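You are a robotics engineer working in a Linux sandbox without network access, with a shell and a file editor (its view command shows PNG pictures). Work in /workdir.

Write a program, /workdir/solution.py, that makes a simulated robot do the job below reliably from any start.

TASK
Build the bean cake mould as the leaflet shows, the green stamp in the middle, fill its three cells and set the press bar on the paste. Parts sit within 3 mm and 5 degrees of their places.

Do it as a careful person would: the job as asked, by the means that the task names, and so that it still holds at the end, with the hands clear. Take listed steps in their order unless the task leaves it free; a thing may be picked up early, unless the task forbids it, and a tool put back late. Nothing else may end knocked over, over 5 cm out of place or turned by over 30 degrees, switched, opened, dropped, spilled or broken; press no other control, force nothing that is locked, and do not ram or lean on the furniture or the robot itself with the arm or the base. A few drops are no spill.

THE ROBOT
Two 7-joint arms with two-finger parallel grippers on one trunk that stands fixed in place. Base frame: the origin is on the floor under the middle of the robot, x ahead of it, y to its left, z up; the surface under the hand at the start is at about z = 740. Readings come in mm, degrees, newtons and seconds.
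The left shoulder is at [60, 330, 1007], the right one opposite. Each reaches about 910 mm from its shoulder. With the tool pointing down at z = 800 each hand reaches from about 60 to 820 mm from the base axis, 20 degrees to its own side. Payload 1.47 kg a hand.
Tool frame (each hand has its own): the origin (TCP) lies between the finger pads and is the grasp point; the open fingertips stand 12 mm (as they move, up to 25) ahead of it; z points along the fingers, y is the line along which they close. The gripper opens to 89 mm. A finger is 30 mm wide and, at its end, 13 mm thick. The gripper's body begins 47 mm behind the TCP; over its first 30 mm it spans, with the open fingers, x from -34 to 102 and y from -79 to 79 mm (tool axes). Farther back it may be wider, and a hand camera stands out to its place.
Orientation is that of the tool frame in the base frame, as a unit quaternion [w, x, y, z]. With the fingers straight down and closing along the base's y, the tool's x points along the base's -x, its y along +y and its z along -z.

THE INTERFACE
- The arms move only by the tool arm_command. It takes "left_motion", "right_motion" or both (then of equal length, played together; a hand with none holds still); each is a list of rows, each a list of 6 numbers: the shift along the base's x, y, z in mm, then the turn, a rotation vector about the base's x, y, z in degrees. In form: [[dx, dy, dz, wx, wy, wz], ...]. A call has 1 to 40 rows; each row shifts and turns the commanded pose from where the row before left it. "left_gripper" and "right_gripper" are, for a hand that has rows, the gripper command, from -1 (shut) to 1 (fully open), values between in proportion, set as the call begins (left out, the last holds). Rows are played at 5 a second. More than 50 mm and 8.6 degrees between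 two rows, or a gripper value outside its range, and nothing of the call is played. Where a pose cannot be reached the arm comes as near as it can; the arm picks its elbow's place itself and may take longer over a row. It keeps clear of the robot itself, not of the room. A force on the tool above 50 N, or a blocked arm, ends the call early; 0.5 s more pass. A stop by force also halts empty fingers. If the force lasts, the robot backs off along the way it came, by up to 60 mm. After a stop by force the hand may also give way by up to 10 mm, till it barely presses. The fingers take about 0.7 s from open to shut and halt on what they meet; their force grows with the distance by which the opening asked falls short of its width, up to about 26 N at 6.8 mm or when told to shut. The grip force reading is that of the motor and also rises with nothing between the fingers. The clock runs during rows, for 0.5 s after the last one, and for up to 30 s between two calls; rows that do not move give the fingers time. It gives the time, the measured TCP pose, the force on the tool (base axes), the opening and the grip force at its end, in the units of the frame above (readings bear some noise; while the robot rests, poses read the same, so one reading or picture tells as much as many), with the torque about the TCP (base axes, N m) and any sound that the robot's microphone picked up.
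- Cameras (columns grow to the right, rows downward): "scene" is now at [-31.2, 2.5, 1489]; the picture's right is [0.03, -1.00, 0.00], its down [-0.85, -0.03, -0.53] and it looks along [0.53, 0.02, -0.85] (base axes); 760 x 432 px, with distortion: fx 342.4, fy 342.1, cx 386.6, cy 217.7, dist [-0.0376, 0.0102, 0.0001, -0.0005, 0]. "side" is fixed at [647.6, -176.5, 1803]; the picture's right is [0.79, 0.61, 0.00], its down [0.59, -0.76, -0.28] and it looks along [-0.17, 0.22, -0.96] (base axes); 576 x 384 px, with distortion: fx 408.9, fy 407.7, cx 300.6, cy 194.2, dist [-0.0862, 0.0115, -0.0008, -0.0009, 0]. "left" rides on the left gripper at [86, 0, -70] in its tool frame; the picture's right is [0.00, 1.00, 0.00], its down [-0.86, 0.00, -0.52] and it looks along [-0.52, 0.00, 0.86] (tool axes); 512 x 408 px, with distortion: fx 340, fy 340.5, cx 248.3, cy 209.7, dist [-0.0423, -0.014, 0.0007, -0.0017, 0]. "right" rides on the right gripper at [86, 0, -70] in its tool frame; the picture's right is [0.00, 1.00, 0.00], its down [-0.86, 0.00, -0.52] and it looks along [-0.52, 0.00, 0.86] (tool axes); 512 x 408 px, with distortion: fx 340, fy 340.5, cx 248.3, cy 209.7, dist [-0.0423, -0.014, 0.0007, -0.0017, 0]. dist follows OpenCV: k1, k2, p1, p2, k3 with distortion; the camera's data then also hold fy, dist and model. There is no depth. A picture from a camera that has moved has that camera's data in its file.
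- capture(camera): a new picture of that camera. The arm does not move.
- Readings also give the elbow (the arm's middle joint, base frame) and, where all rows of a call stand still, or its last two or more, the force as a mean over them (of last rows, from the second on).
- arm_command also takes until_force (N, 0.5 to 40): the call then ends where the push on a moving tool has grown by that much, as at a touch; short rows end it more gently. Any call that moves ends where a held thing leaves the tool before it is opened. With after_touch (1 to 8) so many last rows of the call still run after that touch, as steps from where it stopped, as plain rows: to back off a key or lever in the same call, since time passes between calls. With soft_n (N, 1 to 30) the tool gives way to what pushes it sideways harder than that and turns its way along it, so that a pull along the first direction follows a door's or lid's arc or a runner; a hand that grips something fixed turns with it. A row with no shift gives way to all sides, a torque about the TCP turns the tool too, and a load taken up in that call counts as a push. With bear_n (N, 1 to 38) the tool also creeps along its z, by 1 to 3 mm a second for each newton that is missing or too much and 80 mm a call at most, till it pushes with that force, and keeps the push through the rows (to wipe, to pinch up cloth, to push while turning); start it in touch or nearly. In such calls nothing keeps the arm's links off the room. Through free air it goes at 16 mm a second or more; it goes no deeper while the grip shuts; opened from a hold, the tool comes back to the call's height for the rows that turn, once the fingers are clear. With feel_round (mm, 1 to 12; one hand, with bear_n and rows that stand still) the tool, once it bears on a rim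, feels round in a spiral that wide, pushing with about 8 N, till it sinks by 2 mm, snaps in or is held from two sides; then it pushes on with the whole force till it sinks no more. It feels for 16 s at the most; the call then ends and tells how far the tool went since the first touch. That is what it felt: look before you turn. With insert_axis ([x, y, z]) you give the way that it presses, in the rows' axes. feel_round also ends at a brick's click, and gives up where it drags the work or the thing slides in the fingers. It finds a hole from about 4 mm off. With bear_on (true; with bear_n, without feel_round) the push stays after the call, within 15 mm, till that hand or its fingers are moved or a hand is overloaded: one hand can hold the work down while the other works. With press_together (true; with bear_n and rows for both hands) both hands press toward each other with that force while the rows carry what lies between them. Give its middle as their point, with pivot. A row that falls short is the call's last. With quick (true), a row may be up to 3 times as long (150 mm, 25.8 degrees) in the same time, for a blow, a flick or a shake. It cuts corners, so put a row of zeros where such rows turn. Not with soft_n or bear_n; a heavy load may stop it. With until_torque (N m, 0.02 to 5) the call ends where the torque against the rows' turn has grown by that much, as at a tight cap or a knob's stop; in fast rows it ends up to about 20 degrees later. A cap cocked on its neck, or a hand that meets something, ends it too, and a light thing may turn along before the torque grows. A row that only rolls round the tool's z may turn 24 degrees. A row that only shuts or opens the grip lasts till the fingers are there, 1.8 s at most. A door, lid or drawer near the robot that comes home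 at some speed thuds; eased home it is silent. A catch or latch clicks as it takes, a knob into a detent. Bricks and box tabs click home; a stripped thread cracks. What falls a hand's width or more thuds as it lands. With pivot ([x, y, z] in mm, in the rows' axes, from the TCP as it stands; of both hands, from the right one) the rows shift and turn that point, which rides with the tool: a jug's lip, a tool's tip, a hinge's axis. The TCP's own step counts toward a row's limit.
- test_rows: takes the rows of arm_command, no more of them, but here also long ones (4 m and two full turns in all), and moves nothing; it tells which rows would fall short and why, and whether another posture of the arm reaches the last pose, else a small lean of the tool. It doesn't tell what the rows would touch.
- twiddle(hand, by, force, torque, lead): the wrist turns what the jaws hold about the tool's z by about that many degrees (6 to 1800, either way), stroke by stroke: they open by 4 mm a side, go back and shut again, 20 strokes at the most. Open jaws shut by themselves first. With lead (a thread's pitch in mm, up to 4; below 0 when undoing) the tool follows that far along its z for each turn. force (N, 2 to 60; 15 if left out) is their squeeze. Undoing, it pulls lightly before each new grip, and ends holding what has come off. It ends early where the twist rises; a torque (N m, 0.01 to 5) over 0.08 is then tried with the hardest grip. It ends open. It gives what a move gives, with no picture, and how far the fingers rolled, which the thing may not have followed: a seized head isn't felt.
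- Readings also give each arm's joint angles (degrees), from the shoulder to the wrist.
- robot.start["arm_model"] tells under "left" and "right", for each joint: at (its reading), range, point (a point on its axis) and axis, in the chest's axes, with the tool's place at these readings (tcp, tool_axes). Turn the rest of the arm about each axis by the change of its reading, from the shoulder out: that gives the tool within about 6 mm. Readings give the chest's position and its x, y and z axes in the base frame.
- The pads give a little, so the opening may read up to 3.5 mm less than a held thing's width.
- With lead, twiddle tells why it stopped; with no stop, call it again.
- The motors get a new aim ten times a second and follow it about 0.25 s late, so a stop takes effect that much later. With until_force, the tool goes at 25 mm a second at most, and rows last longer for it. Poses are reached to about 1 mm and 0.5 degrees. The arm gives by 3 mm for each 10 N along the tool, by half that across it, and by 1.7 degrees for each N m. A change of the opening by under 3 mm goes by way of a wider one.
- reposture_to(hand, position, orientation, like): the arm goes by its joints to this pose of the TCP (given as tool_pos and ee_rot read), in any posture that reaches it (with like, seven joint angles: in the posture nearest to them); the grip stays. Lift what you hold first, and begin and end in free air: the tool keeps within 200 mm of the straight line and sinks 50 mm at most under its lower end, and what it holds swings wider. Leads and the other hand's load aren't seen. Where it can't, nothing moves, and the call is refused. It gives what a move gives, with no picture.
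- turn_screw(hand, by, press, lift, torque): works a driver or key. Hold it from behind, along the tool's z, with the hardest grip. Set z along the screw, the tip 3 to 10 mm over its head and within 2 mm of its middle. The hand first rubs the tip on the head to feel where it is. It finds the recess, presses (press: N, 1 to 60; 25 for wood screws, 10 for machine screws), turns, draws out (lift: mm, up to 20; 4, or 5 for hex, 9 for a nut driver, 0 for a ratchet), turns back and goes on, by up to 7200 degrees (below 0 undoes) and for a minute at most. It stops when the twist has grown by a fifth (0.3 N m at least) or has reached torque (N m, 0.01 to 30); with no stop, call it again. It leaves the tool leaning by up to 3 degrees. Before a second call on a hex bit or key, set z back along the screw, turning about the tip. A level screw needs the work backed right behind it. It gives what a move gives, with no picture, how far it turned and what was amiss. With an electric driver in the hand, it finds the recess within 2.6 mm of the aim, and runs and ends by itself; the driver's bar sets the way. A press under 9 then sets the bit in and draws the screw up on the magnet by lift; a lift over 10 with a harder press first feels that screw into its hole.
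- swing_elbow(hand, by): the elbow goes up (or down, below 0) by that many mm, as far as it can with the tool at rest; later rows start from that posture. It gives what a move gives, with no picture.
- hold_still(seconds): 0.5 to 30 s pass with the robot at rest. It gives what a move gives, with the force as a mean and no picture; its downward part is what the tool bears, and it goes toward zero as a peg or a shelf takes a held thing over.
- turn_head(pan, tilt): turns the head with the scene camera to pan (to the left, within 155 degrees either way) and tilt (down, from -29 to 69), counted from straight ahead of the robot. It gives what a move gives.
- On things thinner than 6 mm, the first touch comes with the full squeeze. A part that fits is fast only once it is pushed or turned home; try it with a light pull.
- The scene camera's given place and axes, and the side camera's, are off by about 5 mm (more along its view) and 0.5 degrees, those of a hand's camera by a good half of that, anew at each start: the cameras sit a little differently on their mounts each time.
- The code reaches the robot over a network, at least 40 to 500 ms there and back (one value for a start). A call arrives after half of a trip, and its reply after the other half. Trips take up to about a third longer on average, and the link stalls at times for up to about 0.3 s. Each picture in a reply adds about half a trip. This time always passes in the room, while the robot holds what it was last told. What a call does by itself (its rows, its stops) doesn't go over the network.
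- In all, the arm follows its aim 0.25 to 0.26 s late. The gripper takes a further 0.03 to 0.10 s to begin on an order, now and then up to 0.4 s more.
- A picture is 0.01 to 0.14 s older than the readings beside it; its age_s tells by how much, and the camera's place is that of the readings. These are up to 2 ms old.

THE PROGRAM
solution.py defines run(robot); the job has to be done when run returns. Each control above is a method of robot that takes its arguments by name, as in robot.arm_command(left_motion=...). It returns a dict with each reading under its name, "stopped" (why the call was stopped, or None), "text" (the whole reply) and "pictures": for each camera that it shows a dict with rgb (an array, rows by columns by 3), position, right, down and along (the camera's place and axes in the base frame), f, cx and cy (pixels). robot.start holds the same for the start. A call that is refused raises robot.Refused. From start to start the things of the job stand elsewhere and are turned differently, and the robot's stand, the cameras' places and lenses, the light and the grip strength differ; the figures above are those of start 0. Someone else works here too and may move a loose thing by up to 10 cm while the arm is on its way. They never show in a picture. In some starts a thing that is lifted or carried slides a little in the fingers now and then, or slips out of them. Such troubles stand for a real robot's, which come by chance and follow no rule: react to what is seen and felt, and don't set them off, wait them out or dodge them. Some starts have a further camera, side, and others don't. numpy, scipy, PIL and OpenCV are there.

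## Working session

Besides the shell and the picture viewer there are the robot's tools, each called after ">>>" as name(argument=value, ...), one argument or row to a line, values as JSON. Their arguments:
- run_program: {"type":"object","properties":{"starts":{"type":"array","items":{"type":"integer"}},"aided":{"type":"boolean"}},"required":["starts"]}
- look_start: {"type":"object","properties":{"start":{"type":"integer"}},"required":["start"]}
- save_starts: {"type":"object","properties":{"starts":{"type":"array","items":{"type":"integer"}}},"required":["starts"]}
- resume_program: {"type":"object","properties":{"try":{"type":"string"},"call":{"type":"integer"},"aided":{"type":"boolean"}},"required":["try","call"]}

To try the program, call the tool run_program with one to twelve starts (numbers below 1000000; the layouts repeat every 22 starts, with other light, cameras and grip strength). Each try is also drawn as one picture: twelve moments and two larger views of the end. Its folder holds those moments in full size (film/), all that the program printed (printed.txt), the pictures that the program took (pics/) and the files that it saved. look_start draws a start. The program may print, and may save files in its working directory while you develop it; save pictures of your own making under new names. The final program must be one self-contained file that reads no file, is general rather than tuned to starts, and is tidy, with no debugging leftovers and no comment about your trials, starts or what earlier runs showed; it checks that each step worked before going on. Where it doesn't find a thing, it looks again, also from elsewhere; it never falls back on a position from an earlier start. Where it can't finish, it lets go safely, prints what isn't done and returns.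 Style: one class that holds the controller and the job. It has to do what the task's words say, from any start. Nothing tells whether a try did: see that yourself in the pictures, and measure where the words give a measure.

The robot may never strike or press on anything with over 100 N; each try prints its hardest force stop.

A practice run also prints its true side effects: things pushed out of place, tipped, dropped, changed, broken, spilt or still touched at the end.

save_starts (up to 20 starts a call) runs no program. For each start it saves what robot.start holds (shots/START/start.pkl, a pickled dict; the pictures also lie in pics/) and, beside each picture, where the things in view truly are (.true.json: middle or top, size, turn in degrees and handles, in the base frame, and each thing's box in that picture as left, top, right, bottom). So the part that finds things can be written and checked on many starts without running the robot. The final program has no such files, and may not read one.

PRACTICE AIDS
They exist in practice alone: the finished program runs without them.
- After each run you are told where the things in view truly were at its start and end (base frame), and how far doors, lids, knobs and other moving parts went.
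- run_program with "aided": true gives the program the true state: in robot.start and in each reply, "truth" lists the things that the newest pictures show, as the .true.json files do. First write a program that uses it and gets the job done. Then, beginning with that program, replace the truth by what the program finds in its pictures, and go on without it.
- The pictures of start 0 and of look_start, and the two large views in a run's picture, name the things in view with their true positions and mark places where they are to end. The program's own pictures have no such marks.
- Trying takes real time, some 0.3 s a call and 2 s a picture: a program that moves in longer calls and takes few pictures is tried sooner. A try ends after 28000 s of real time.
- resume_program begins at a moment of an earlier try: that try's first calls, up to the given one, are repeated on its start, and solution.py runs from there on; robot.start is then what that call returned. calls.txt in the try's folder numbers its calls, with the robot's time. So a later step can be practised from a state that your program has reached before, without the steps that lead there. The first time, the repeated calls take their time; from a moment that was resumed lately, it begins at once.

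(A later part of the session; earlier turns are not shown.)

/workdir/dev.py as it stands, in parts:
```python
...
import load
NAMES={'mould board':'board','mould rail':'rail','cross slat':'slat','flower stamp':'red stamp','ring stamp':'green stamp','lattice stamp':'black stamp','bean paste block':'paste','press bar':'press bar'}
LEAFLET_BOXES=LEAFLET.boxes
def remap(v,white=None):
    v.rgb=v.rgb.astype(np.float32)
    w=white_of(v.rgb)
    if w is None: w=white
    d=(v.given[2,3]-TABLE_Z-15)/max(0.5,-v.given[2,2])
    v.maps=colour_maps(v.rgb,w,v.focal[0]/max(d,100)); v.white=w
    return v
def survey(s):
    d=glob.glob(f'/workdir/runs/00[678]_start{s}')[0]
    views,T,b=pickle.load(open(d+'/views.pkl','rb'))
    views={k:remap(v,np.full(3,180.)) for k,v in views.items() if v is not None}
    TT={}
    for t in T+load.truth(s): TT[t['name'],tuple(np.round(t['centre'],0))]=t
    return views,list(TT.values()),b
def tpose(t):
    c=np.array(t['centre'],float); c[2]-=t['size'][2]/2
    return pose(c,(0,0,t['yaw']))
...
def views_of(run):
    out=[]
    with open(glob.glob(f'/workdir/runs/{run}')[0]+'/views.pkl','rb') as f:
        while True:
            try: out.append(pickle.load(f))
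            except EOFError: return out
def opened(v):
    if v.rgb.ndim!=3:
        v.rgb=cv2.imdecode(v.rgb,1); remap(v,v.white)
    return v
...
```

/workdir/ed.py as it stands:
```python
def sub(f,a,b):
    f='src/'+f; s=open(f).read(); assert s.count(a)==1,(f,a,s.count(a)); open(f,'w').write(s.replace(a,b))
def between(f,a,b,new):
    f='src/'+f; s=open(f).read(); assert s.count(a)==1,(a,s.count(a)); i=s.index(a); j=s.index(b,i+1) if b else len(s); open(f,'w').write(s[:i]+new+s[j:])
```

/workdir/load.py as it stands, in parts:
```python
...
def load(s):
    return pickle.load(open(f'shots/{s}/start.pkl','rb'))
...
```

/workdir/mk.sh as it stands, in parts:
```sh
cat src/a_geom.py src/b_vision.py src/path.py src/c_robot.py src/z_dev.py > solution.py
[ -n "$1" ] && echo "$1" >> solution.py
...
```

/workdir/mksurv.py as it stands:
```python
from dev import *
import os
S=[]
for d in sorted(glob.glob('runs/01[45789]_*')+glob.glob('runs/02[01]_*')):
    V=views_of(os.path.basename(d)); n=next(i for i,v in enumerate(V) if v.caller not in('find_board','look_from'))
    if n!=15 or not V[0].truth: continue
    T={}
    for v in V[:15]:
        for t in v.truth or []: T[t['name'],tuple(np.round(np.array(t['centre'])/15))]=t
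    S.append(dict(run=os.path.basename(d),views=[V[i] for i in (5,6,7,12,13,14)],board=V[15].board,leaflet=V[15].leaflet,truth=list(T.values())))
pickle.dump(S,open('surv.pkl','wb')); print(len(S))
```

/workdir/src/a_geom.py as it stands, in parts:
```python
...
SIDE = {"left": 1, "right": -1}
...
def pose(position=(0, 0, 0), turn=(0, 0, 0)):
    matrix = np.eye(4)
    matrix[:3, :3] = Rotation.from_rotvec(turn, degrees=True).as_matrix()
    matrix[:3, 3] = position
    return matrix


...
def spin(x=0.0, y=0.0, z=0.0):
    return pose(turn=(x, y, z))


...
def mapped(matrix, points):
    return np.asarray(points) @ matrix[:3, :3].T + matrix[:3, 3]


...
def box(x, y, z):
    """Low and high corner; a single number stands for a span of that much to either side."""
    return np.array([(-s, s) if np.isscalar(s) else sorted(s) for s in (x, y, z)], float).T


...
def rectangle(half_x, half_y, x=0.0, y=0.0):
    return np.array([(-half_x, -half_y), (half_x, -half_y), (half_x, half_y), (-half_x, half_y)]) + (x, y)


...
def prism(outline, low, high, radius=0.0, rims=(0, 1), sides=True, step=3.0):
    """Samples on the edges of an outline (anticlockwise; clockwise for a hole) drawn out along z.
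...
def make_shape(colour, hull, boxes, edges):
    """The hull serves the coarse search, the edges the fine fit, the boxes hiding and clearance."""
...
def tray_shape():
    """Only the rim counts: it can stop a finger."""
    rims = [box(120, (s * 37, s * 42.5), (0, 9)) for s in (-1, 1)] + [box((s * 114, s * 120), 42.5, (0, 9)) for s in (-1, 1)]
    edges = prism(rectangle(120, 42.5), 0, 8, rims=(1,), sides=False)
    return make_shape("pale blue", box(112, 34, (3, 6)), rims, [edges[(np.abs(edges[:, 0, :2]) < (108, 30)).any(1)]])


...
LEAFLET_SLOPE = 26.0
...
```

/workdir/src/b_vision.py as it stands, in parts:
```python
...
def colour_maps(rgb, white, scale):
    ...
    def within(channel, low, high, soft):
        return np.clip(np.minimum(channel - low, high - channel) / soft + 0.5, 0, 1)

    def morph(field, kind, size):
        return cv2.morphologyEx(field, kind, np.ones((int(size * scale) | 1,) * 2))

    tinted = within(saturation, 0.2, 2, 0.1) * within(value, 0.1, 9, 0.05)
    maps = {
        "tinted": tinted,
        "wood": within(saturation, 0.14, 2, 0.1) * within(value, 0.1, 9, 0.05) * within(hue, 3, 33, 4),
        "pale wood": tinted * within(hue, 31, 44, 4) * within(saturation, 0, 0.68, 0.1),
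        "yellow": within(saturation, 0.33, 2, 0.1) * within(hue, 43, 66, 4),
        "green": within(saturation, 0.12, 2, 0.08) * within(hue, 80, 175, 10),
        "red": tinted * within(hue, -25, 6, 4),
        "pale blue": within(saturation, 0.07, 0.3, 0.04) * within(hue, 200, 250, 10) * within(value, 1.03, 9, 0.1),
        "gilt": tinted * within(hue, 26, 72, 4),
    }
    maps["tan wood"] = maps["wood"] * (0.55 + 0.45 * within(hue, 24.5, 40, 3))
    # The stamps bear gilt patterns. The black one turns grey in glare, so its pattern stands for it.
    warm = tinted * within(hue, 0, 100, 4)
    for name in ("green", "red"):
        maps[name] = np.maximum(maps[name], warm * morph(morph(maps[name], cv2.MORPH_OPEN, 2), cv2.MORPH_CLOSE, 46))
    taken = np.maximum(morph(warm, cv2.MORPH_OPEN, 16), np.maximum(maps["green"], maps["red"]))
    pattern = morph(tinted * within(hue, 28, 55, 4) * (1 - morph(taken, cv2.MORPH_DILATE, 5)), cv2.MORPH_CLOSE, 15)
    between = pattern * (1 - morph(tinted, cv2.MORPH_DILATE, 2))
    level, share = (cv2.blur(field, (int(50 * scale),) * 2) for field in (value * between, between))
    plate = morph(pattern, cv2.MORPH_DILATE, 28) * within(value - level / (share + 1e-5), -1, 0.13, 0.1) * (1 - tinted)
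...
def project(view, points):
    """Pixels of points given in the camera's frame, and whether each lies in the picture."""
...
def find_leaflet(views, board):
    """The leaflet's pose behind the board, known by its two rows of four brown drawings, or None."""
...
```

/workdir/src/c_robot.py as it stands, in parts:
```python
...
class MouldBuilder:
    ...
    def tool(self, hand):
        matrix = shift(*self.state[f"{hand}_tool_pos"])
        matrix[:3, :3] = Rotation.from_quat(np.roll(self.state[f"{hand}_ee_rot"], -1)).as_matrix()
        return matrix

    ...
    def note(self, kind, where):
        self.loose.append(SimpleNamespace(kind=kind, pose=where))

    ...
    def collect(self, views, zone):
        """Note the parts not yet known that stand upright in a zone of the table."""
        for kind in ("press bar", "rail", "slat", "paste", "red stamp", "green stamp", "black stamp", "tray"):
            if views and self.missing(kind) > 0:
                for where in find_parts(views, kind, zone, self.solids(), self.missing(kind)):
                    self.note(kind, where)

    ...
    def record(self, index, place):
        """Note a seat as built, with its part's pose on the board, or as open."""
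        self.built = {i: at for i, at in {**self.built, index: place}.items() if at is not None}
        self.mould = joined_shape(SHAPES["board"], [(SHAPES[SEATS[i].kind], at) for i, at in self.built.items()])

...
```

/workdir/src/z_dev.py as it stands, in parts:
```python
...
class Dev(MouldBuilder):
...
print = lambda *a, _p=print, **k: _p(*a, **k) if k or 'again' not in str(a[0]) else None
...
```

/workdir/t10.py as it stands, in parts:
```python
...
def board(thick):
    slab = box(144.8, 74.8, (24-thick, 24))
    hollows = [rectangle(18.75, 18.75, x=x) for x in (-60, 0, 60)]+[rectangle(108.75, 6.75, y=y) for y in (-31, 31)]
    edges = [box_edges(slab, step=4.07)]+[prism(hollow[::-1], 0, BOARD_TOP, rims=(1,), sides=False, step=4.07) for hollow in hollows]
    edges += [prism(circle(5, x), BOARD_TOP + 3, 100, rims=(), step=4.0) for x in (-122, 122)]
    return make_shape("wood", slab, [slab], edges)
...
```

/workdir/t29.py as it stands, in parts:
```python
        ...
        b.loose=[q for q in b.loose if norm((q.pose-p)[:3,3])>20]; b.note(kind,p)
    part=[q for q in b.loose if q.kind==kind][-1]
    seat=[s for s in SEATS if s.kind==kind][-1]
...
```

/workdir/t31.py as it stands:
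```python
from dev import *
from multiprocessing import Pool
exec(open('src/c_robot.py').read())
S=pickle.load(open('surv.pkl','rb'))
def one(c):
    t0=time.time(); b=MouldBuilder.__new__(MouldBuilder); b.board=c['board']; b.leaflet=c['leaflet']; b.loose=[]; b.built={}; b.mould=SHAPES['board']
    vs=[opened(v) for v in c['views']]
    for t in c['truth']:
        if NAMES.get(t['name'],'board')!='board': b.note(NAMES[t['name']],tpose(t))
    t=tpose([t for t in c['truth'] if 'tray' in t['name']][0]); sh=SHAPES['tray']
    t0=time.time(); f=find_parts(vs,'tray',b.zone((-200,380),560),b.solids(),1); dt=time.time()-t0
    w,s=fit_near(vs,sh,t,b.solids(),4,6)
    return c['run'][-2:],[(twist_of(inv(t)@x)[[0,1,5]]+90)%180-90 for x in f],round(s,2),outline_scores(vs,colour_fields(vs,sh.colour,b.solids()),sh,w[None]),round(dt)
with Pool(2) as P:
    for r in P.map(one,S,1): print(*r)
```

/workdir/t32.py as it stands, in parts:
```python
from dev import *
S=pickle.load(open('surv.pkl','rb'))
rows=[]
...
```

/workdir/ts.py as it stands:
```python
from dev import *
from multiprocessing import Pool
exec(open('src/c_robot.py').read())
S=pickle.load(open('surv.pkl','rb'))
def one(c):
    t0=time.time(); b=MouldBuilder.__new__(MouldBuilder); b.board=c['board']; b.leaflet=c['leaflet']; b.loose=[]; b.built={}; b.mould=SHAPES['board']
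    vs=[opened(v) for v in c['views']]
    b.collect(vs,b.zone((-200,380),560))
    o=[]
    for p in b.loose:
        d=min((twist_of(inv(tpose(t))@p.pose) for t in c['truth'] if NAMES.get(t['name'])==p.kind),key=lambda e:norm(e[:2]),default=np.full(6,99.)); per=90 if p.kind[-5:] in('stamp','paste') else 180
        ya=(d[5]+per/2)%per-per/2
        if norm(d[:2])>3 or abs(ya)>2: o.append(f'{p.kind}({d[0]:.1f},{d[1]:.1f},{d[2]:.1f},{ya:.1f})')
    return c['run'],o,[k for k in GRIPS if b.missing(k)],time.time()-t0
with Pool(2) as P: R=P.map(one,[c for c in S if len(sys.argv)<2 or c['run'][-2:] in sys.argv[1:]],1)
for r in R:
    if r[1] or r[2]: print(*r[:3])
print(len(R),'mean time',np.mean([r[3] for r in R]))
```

View /workdir/pics/m.png

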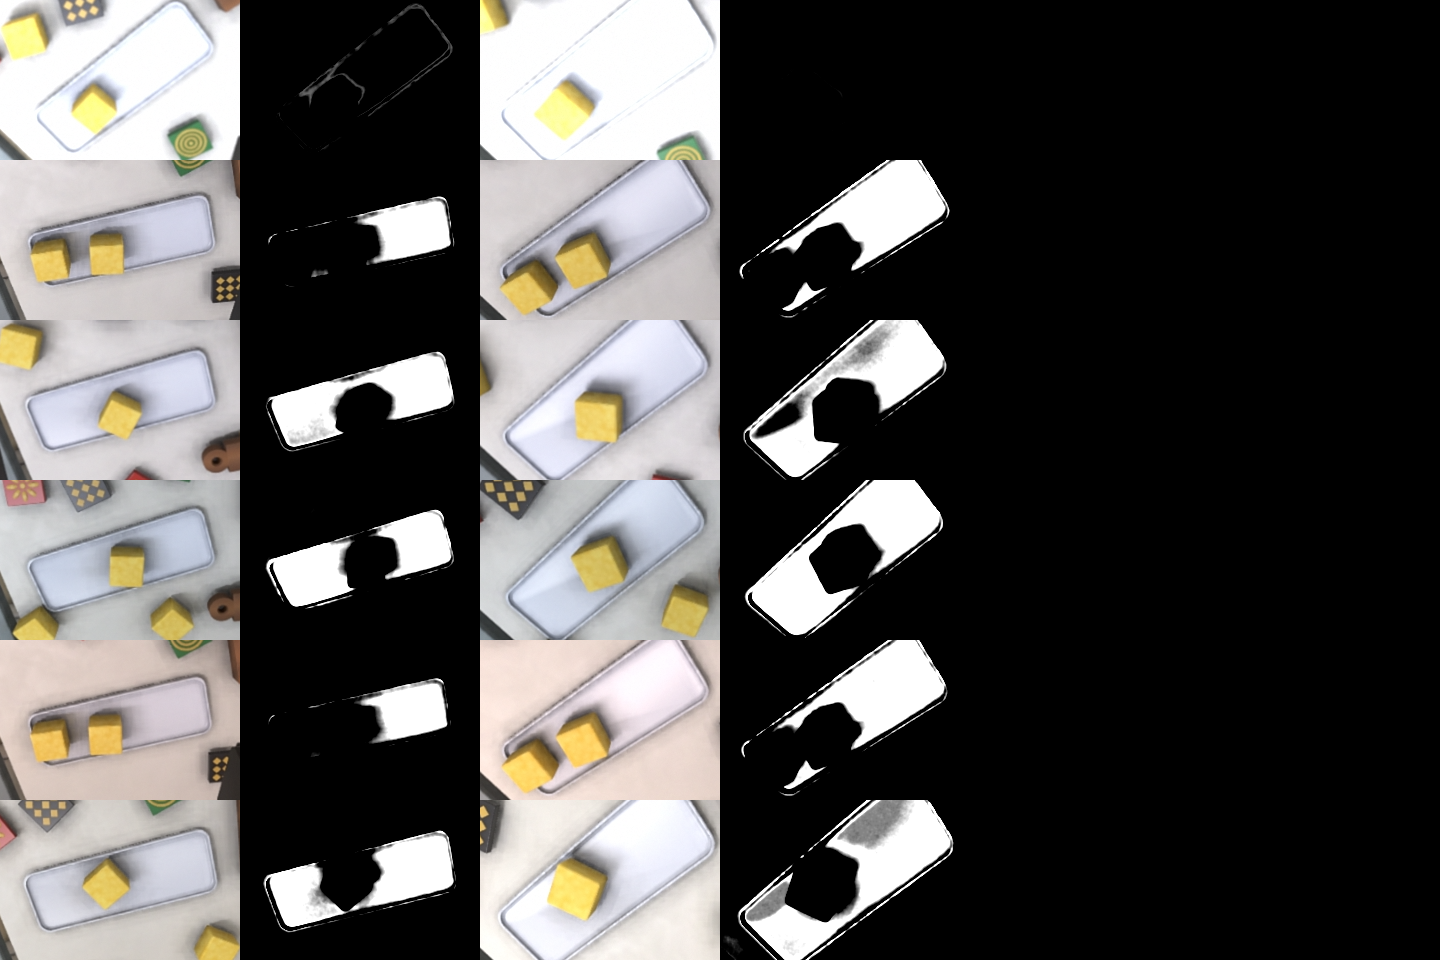

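```bash
cd /workdir && export OMP_NUM_THREADS=1 && python3 - <<'E'
from ed import *
sub('b_vision.py','''        "pale blue": within(saturation, 0.07, 0.3, 0.04) * within(hue, 200, 250, 10) * within(value, 1.03, 9, 0.1),
''','')
sub('b_vision.py','''    # The stamps bear gilt''','''    blue = within(saturation, 0.065, 0.3, 0.04) * within(hue, 200, 250, 10) * within(value, 0.98, 9, 0.1)
    maps["tray"] = morph(np.maximum(blue, maps["yellow"]), cv2.MORPH_CLOSE, 25)
    # The stamps bear gilt''')
sub('a_geom.py','make_shape("pale blue"','make_shape("tray"')
sub('c_robot.py','''"slat", "paste", "red stamp", "green stamp", "black stamp", "tray"):''','''"slat", "tray", "paste", "red stamp", "green stamp", "black stamp"):''')
E
sed -i "s/if NAMES.get(t\['name'\],'board')!='board'/if NAMES.get(t['name'],'board') in ('rail','slat','press bar')/" t31.py; python3 t31.py | tr '\n' ';' | sed 's/array//g'
```

```text
22 [([2.37, 6.33, 0.41])] 1.0 [0.35] 12;23 [([ 0.36, -4.37, -0.24])] 1.0 [0.32] 14;24 [] 0.99 [0.31] 13;25 [([-3.92, -4.99, -0.38])] 0.99 [0.34] 6;27 [([-3.03,  7.44, -0.54])] 0.93 [0.3] 13;23 [] 1.0 [0.34] 13;26 [([-4.33,  5.63, -0.12])] 0.99 [0.32] 13;27 [([-3.76,  7.49, -0.68])] 0.91 [0.31] 13;28 [([-3.85, -3.43,  0.26])] 1.0 [0.33] 12;29 [] 0.89 [0.33] 12;30 [] 0.99 [0.32] 10;31 [([ 0.22,  6.37, -0.27])] 1.0 [0.36] 9;32 [([-4.23, -6.6 , -0.44])] 0.79 [0.33] 10;33 [([-4.09, -4.81, -0.51])] 0.96 [0.35] 6;34 [([-7.58, -2.97,  0.34])] 0.98 [0.32] 11;35 [] 0.99 [0.33] 9;36 [([-3.94,  6.22,  0.28])] 0.99 [0.34] 10;37 [([-3.55,  6.35,  0.  ])] 0.99 [0.31] 8;38 [([-4.89, -4.35, -0.08])] 0.98 [0.31] 9;39 [([ 0.85, -5.34, -0.93])] 0.99 [0.35] 9;40 [([ 4.67,  6.99, -0.28])] 0.99 [0.38] 11;41 [] 0.95 [0.31] 13;42 [] 0.99 [0.33] 9;43 [([-4.27, -0.14,  0.34])] 1.0 [0.34] 10;44 []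 0.82 [0.36] 7;45 [] 0.99 [0.26] 5;46 [] 0.97 [0.34] 11;47 [] 0.97 [0.36] 7;47 [] 0.91 [0.35] 6;48 [] 0.97 [0.11] 0;49 [([-8.75,  7.95, -0.25])] 0.95 [0.3] 9;50 [([-4.59, -3.54,  0.13])] 1.0 [0.34] 7;51 [([ 1.2 , -5.91,  0.01])] 0.92 [0.35] 7;48 [] 0.97 [0.12] 1;52 [([-3.8 , -4.45, -0.5 ])] 0.97 [0.31] 12;53 [([ 4.54,  6.68, -0.07])] 0.99 [0.34] 7;54 [([-4.68, -7.33, -0.37])] 0.98 [0.32] 5;55 [] 0.99 [0.3] 1;56 [] 1.0 [0.32] 8;
```

```bash
cd /workdir && export OMP_NUM_THREADS=1 && python3 - <<'E'
from ed import *
sub('a_geom.py','''box(112, 34, (3, 6))''','''box(118, 40.5, (4, 8))''')
E
python3 t31.py | tr '\n' ';' | sed 's/array//g'
```

```text
22 [([2.43, 0.68, 0.49])] 1.0 [0.69] 2;23 [([ 0.38,  0.1 , -0.07])] 1.0 [0.87] 3;24 [([ 0.3 ,  0.15, -0.39])] 0.99 [0.57] 6;25 [([-0.18, -0.13,  0.25])] 0.99 [0.76] 3;27 [([1.1 , 0.18, 0.34])] 0.93 [0.79] 4;23 [([ 0.78,  0.1 , -0.  ])] 1.0 [0.87] 3;26 [([ 0.53,  0.02, -0.01])] 0.99 [0.8] 3;27 [([1.33, 0.37, 0.28])] 0.91 [0.75] 3;28 [([0.62, 0.58, 0.39])] 1.0 [0.82] 2;29 [([ 0.48,  0.58, -0.2 ])] 0.9 [0.82] 2;30 [([ 0.47,  0.4 , -0.35])] 0.99 [0.86] 3;31 [([ 0.18,  0.76, -0.08])] 1.0 [0.84] 2;32 [([-4.09, -0.02, -0.23])] 0.97 [0.71] 2;33 [([0.53, 0.34, 0.15])] 0.96 [0.75] 2;34 [([2.74, 1.28, 0.64])] 1.0 [0.82] 2;35 [([ 0.42,  2.72, -0.07])] 0.99 [0.77] 2;36 [([0.38, 0.64, 0.32])] 0.99 [0.78] 3;37 [([0.43, 0.52, 0.1 ])] 0.99 [0.8] 3;38 [([0.26, 0.15, 0.16])] 0.98 [0.88] 3;39 [([ 0.93, -0.5 , -0.49])] 0.99 [0.77] 4;40 [([ 0.28, -0.09,  0.09])] 0.99 [0.83] 3;41 [([ 0.36, -0.84, -0.08])] 0.96 [0.88] 3;42 [([-0.12,  0.15, -0.03])] 0.99 [0.83] 4;43 [([ 0.82, -0.12,  0.3 ])] 1.0 [0.8] 4;44 [([0.21, 0.53, 0.28])] 0.81 [0.67] 2;45 [([0.47, 2.57, 0.07])] 0.99 [0.88] 2;46 [([ 1.24,  0.02, -0.58])] 0.97 [0.56] 12;47 [([ 0.24,  0.32, -0.11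])] 0.99 [0.72] 3;47 [([ 0.37,  0.49, -0.14])] 0.91 [0.75] 3;48 [] 0.97 [0.31] 1;49 [([0.06, 0.5 , 0.  ])] 0.95 [0.79] 4;50 [([0.04, 0.65, 0.49])] 1.0 [0.8] 3;51 [([ 0.68,  0.06, -0.17])] 0.92 [0.79] 3;48 [] 0.97 [0.35] 1;52 [([ 0.78, -0.12, -0.03])] 0.97 [0.87] 3;53 [([0.7 , 1.12, 0.09])] 0.99 [0.86] 3;54 [([-0.33, -0.73, -0.26])] 0.98 [0.87] 3;55 [] 0.99 [0.77] 1;56 [([0.96, 0.78, 0.56])] 1.0 [0.79] 3;
```

```bash
cd /workdir && export OMP_NUM_THREADS=1 && python3 - <<'E'
from ed import *
between('a_geom.py','''    rims = [box(120''','''    edges = prism(rectangle(120''','''    rims = [box(120, (s * 38.5, s * 42.5), (0, 9)) for s in (-1, 1)]
    rims += [box((s * 116, s * 120), 42.5, (0, 9)) for s in (-1, 1)]
''')
E
sed -i "s/NAMES={'mould board':'board',/NAMES={'paste tray':'tray','mould board':'board',/" dev.py
sed -i "s/    part=\[q for q in b.loose if q.kind==kind\]\[-1\]/    if 'stamp' in kind: b.note('tray',pose((609,-270,740),(0,0,90)))\n&/" t29.py
python3 t29.py; (nohup python3 ts.py > o2.txt 2>&1 &); sleep 500; cat o2.txt
```

```text
020_start47 [915.87 269.29 745.05] drag [-80.   0.   0.] tool [911.77 269.29 778.31] [ 0.64  0.   -0.77] cost 26 1.0
  rescue True 10
020_start48 [856.99 317.6  744.91] drag [-75.18  27.36   0.  ] tool [852.89 317.6  778.44] [ 0.64 -0.   -0.77] cost 20 2.0
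  rescue True 14
021_start52 [ 640.93 -116.16  745.48] drag [-6.95 39.39  0.  ] tool [ 640.93 -116.16  779.38] [-0. -0. -1.] cost 0 6.7
  rescue True 15
```

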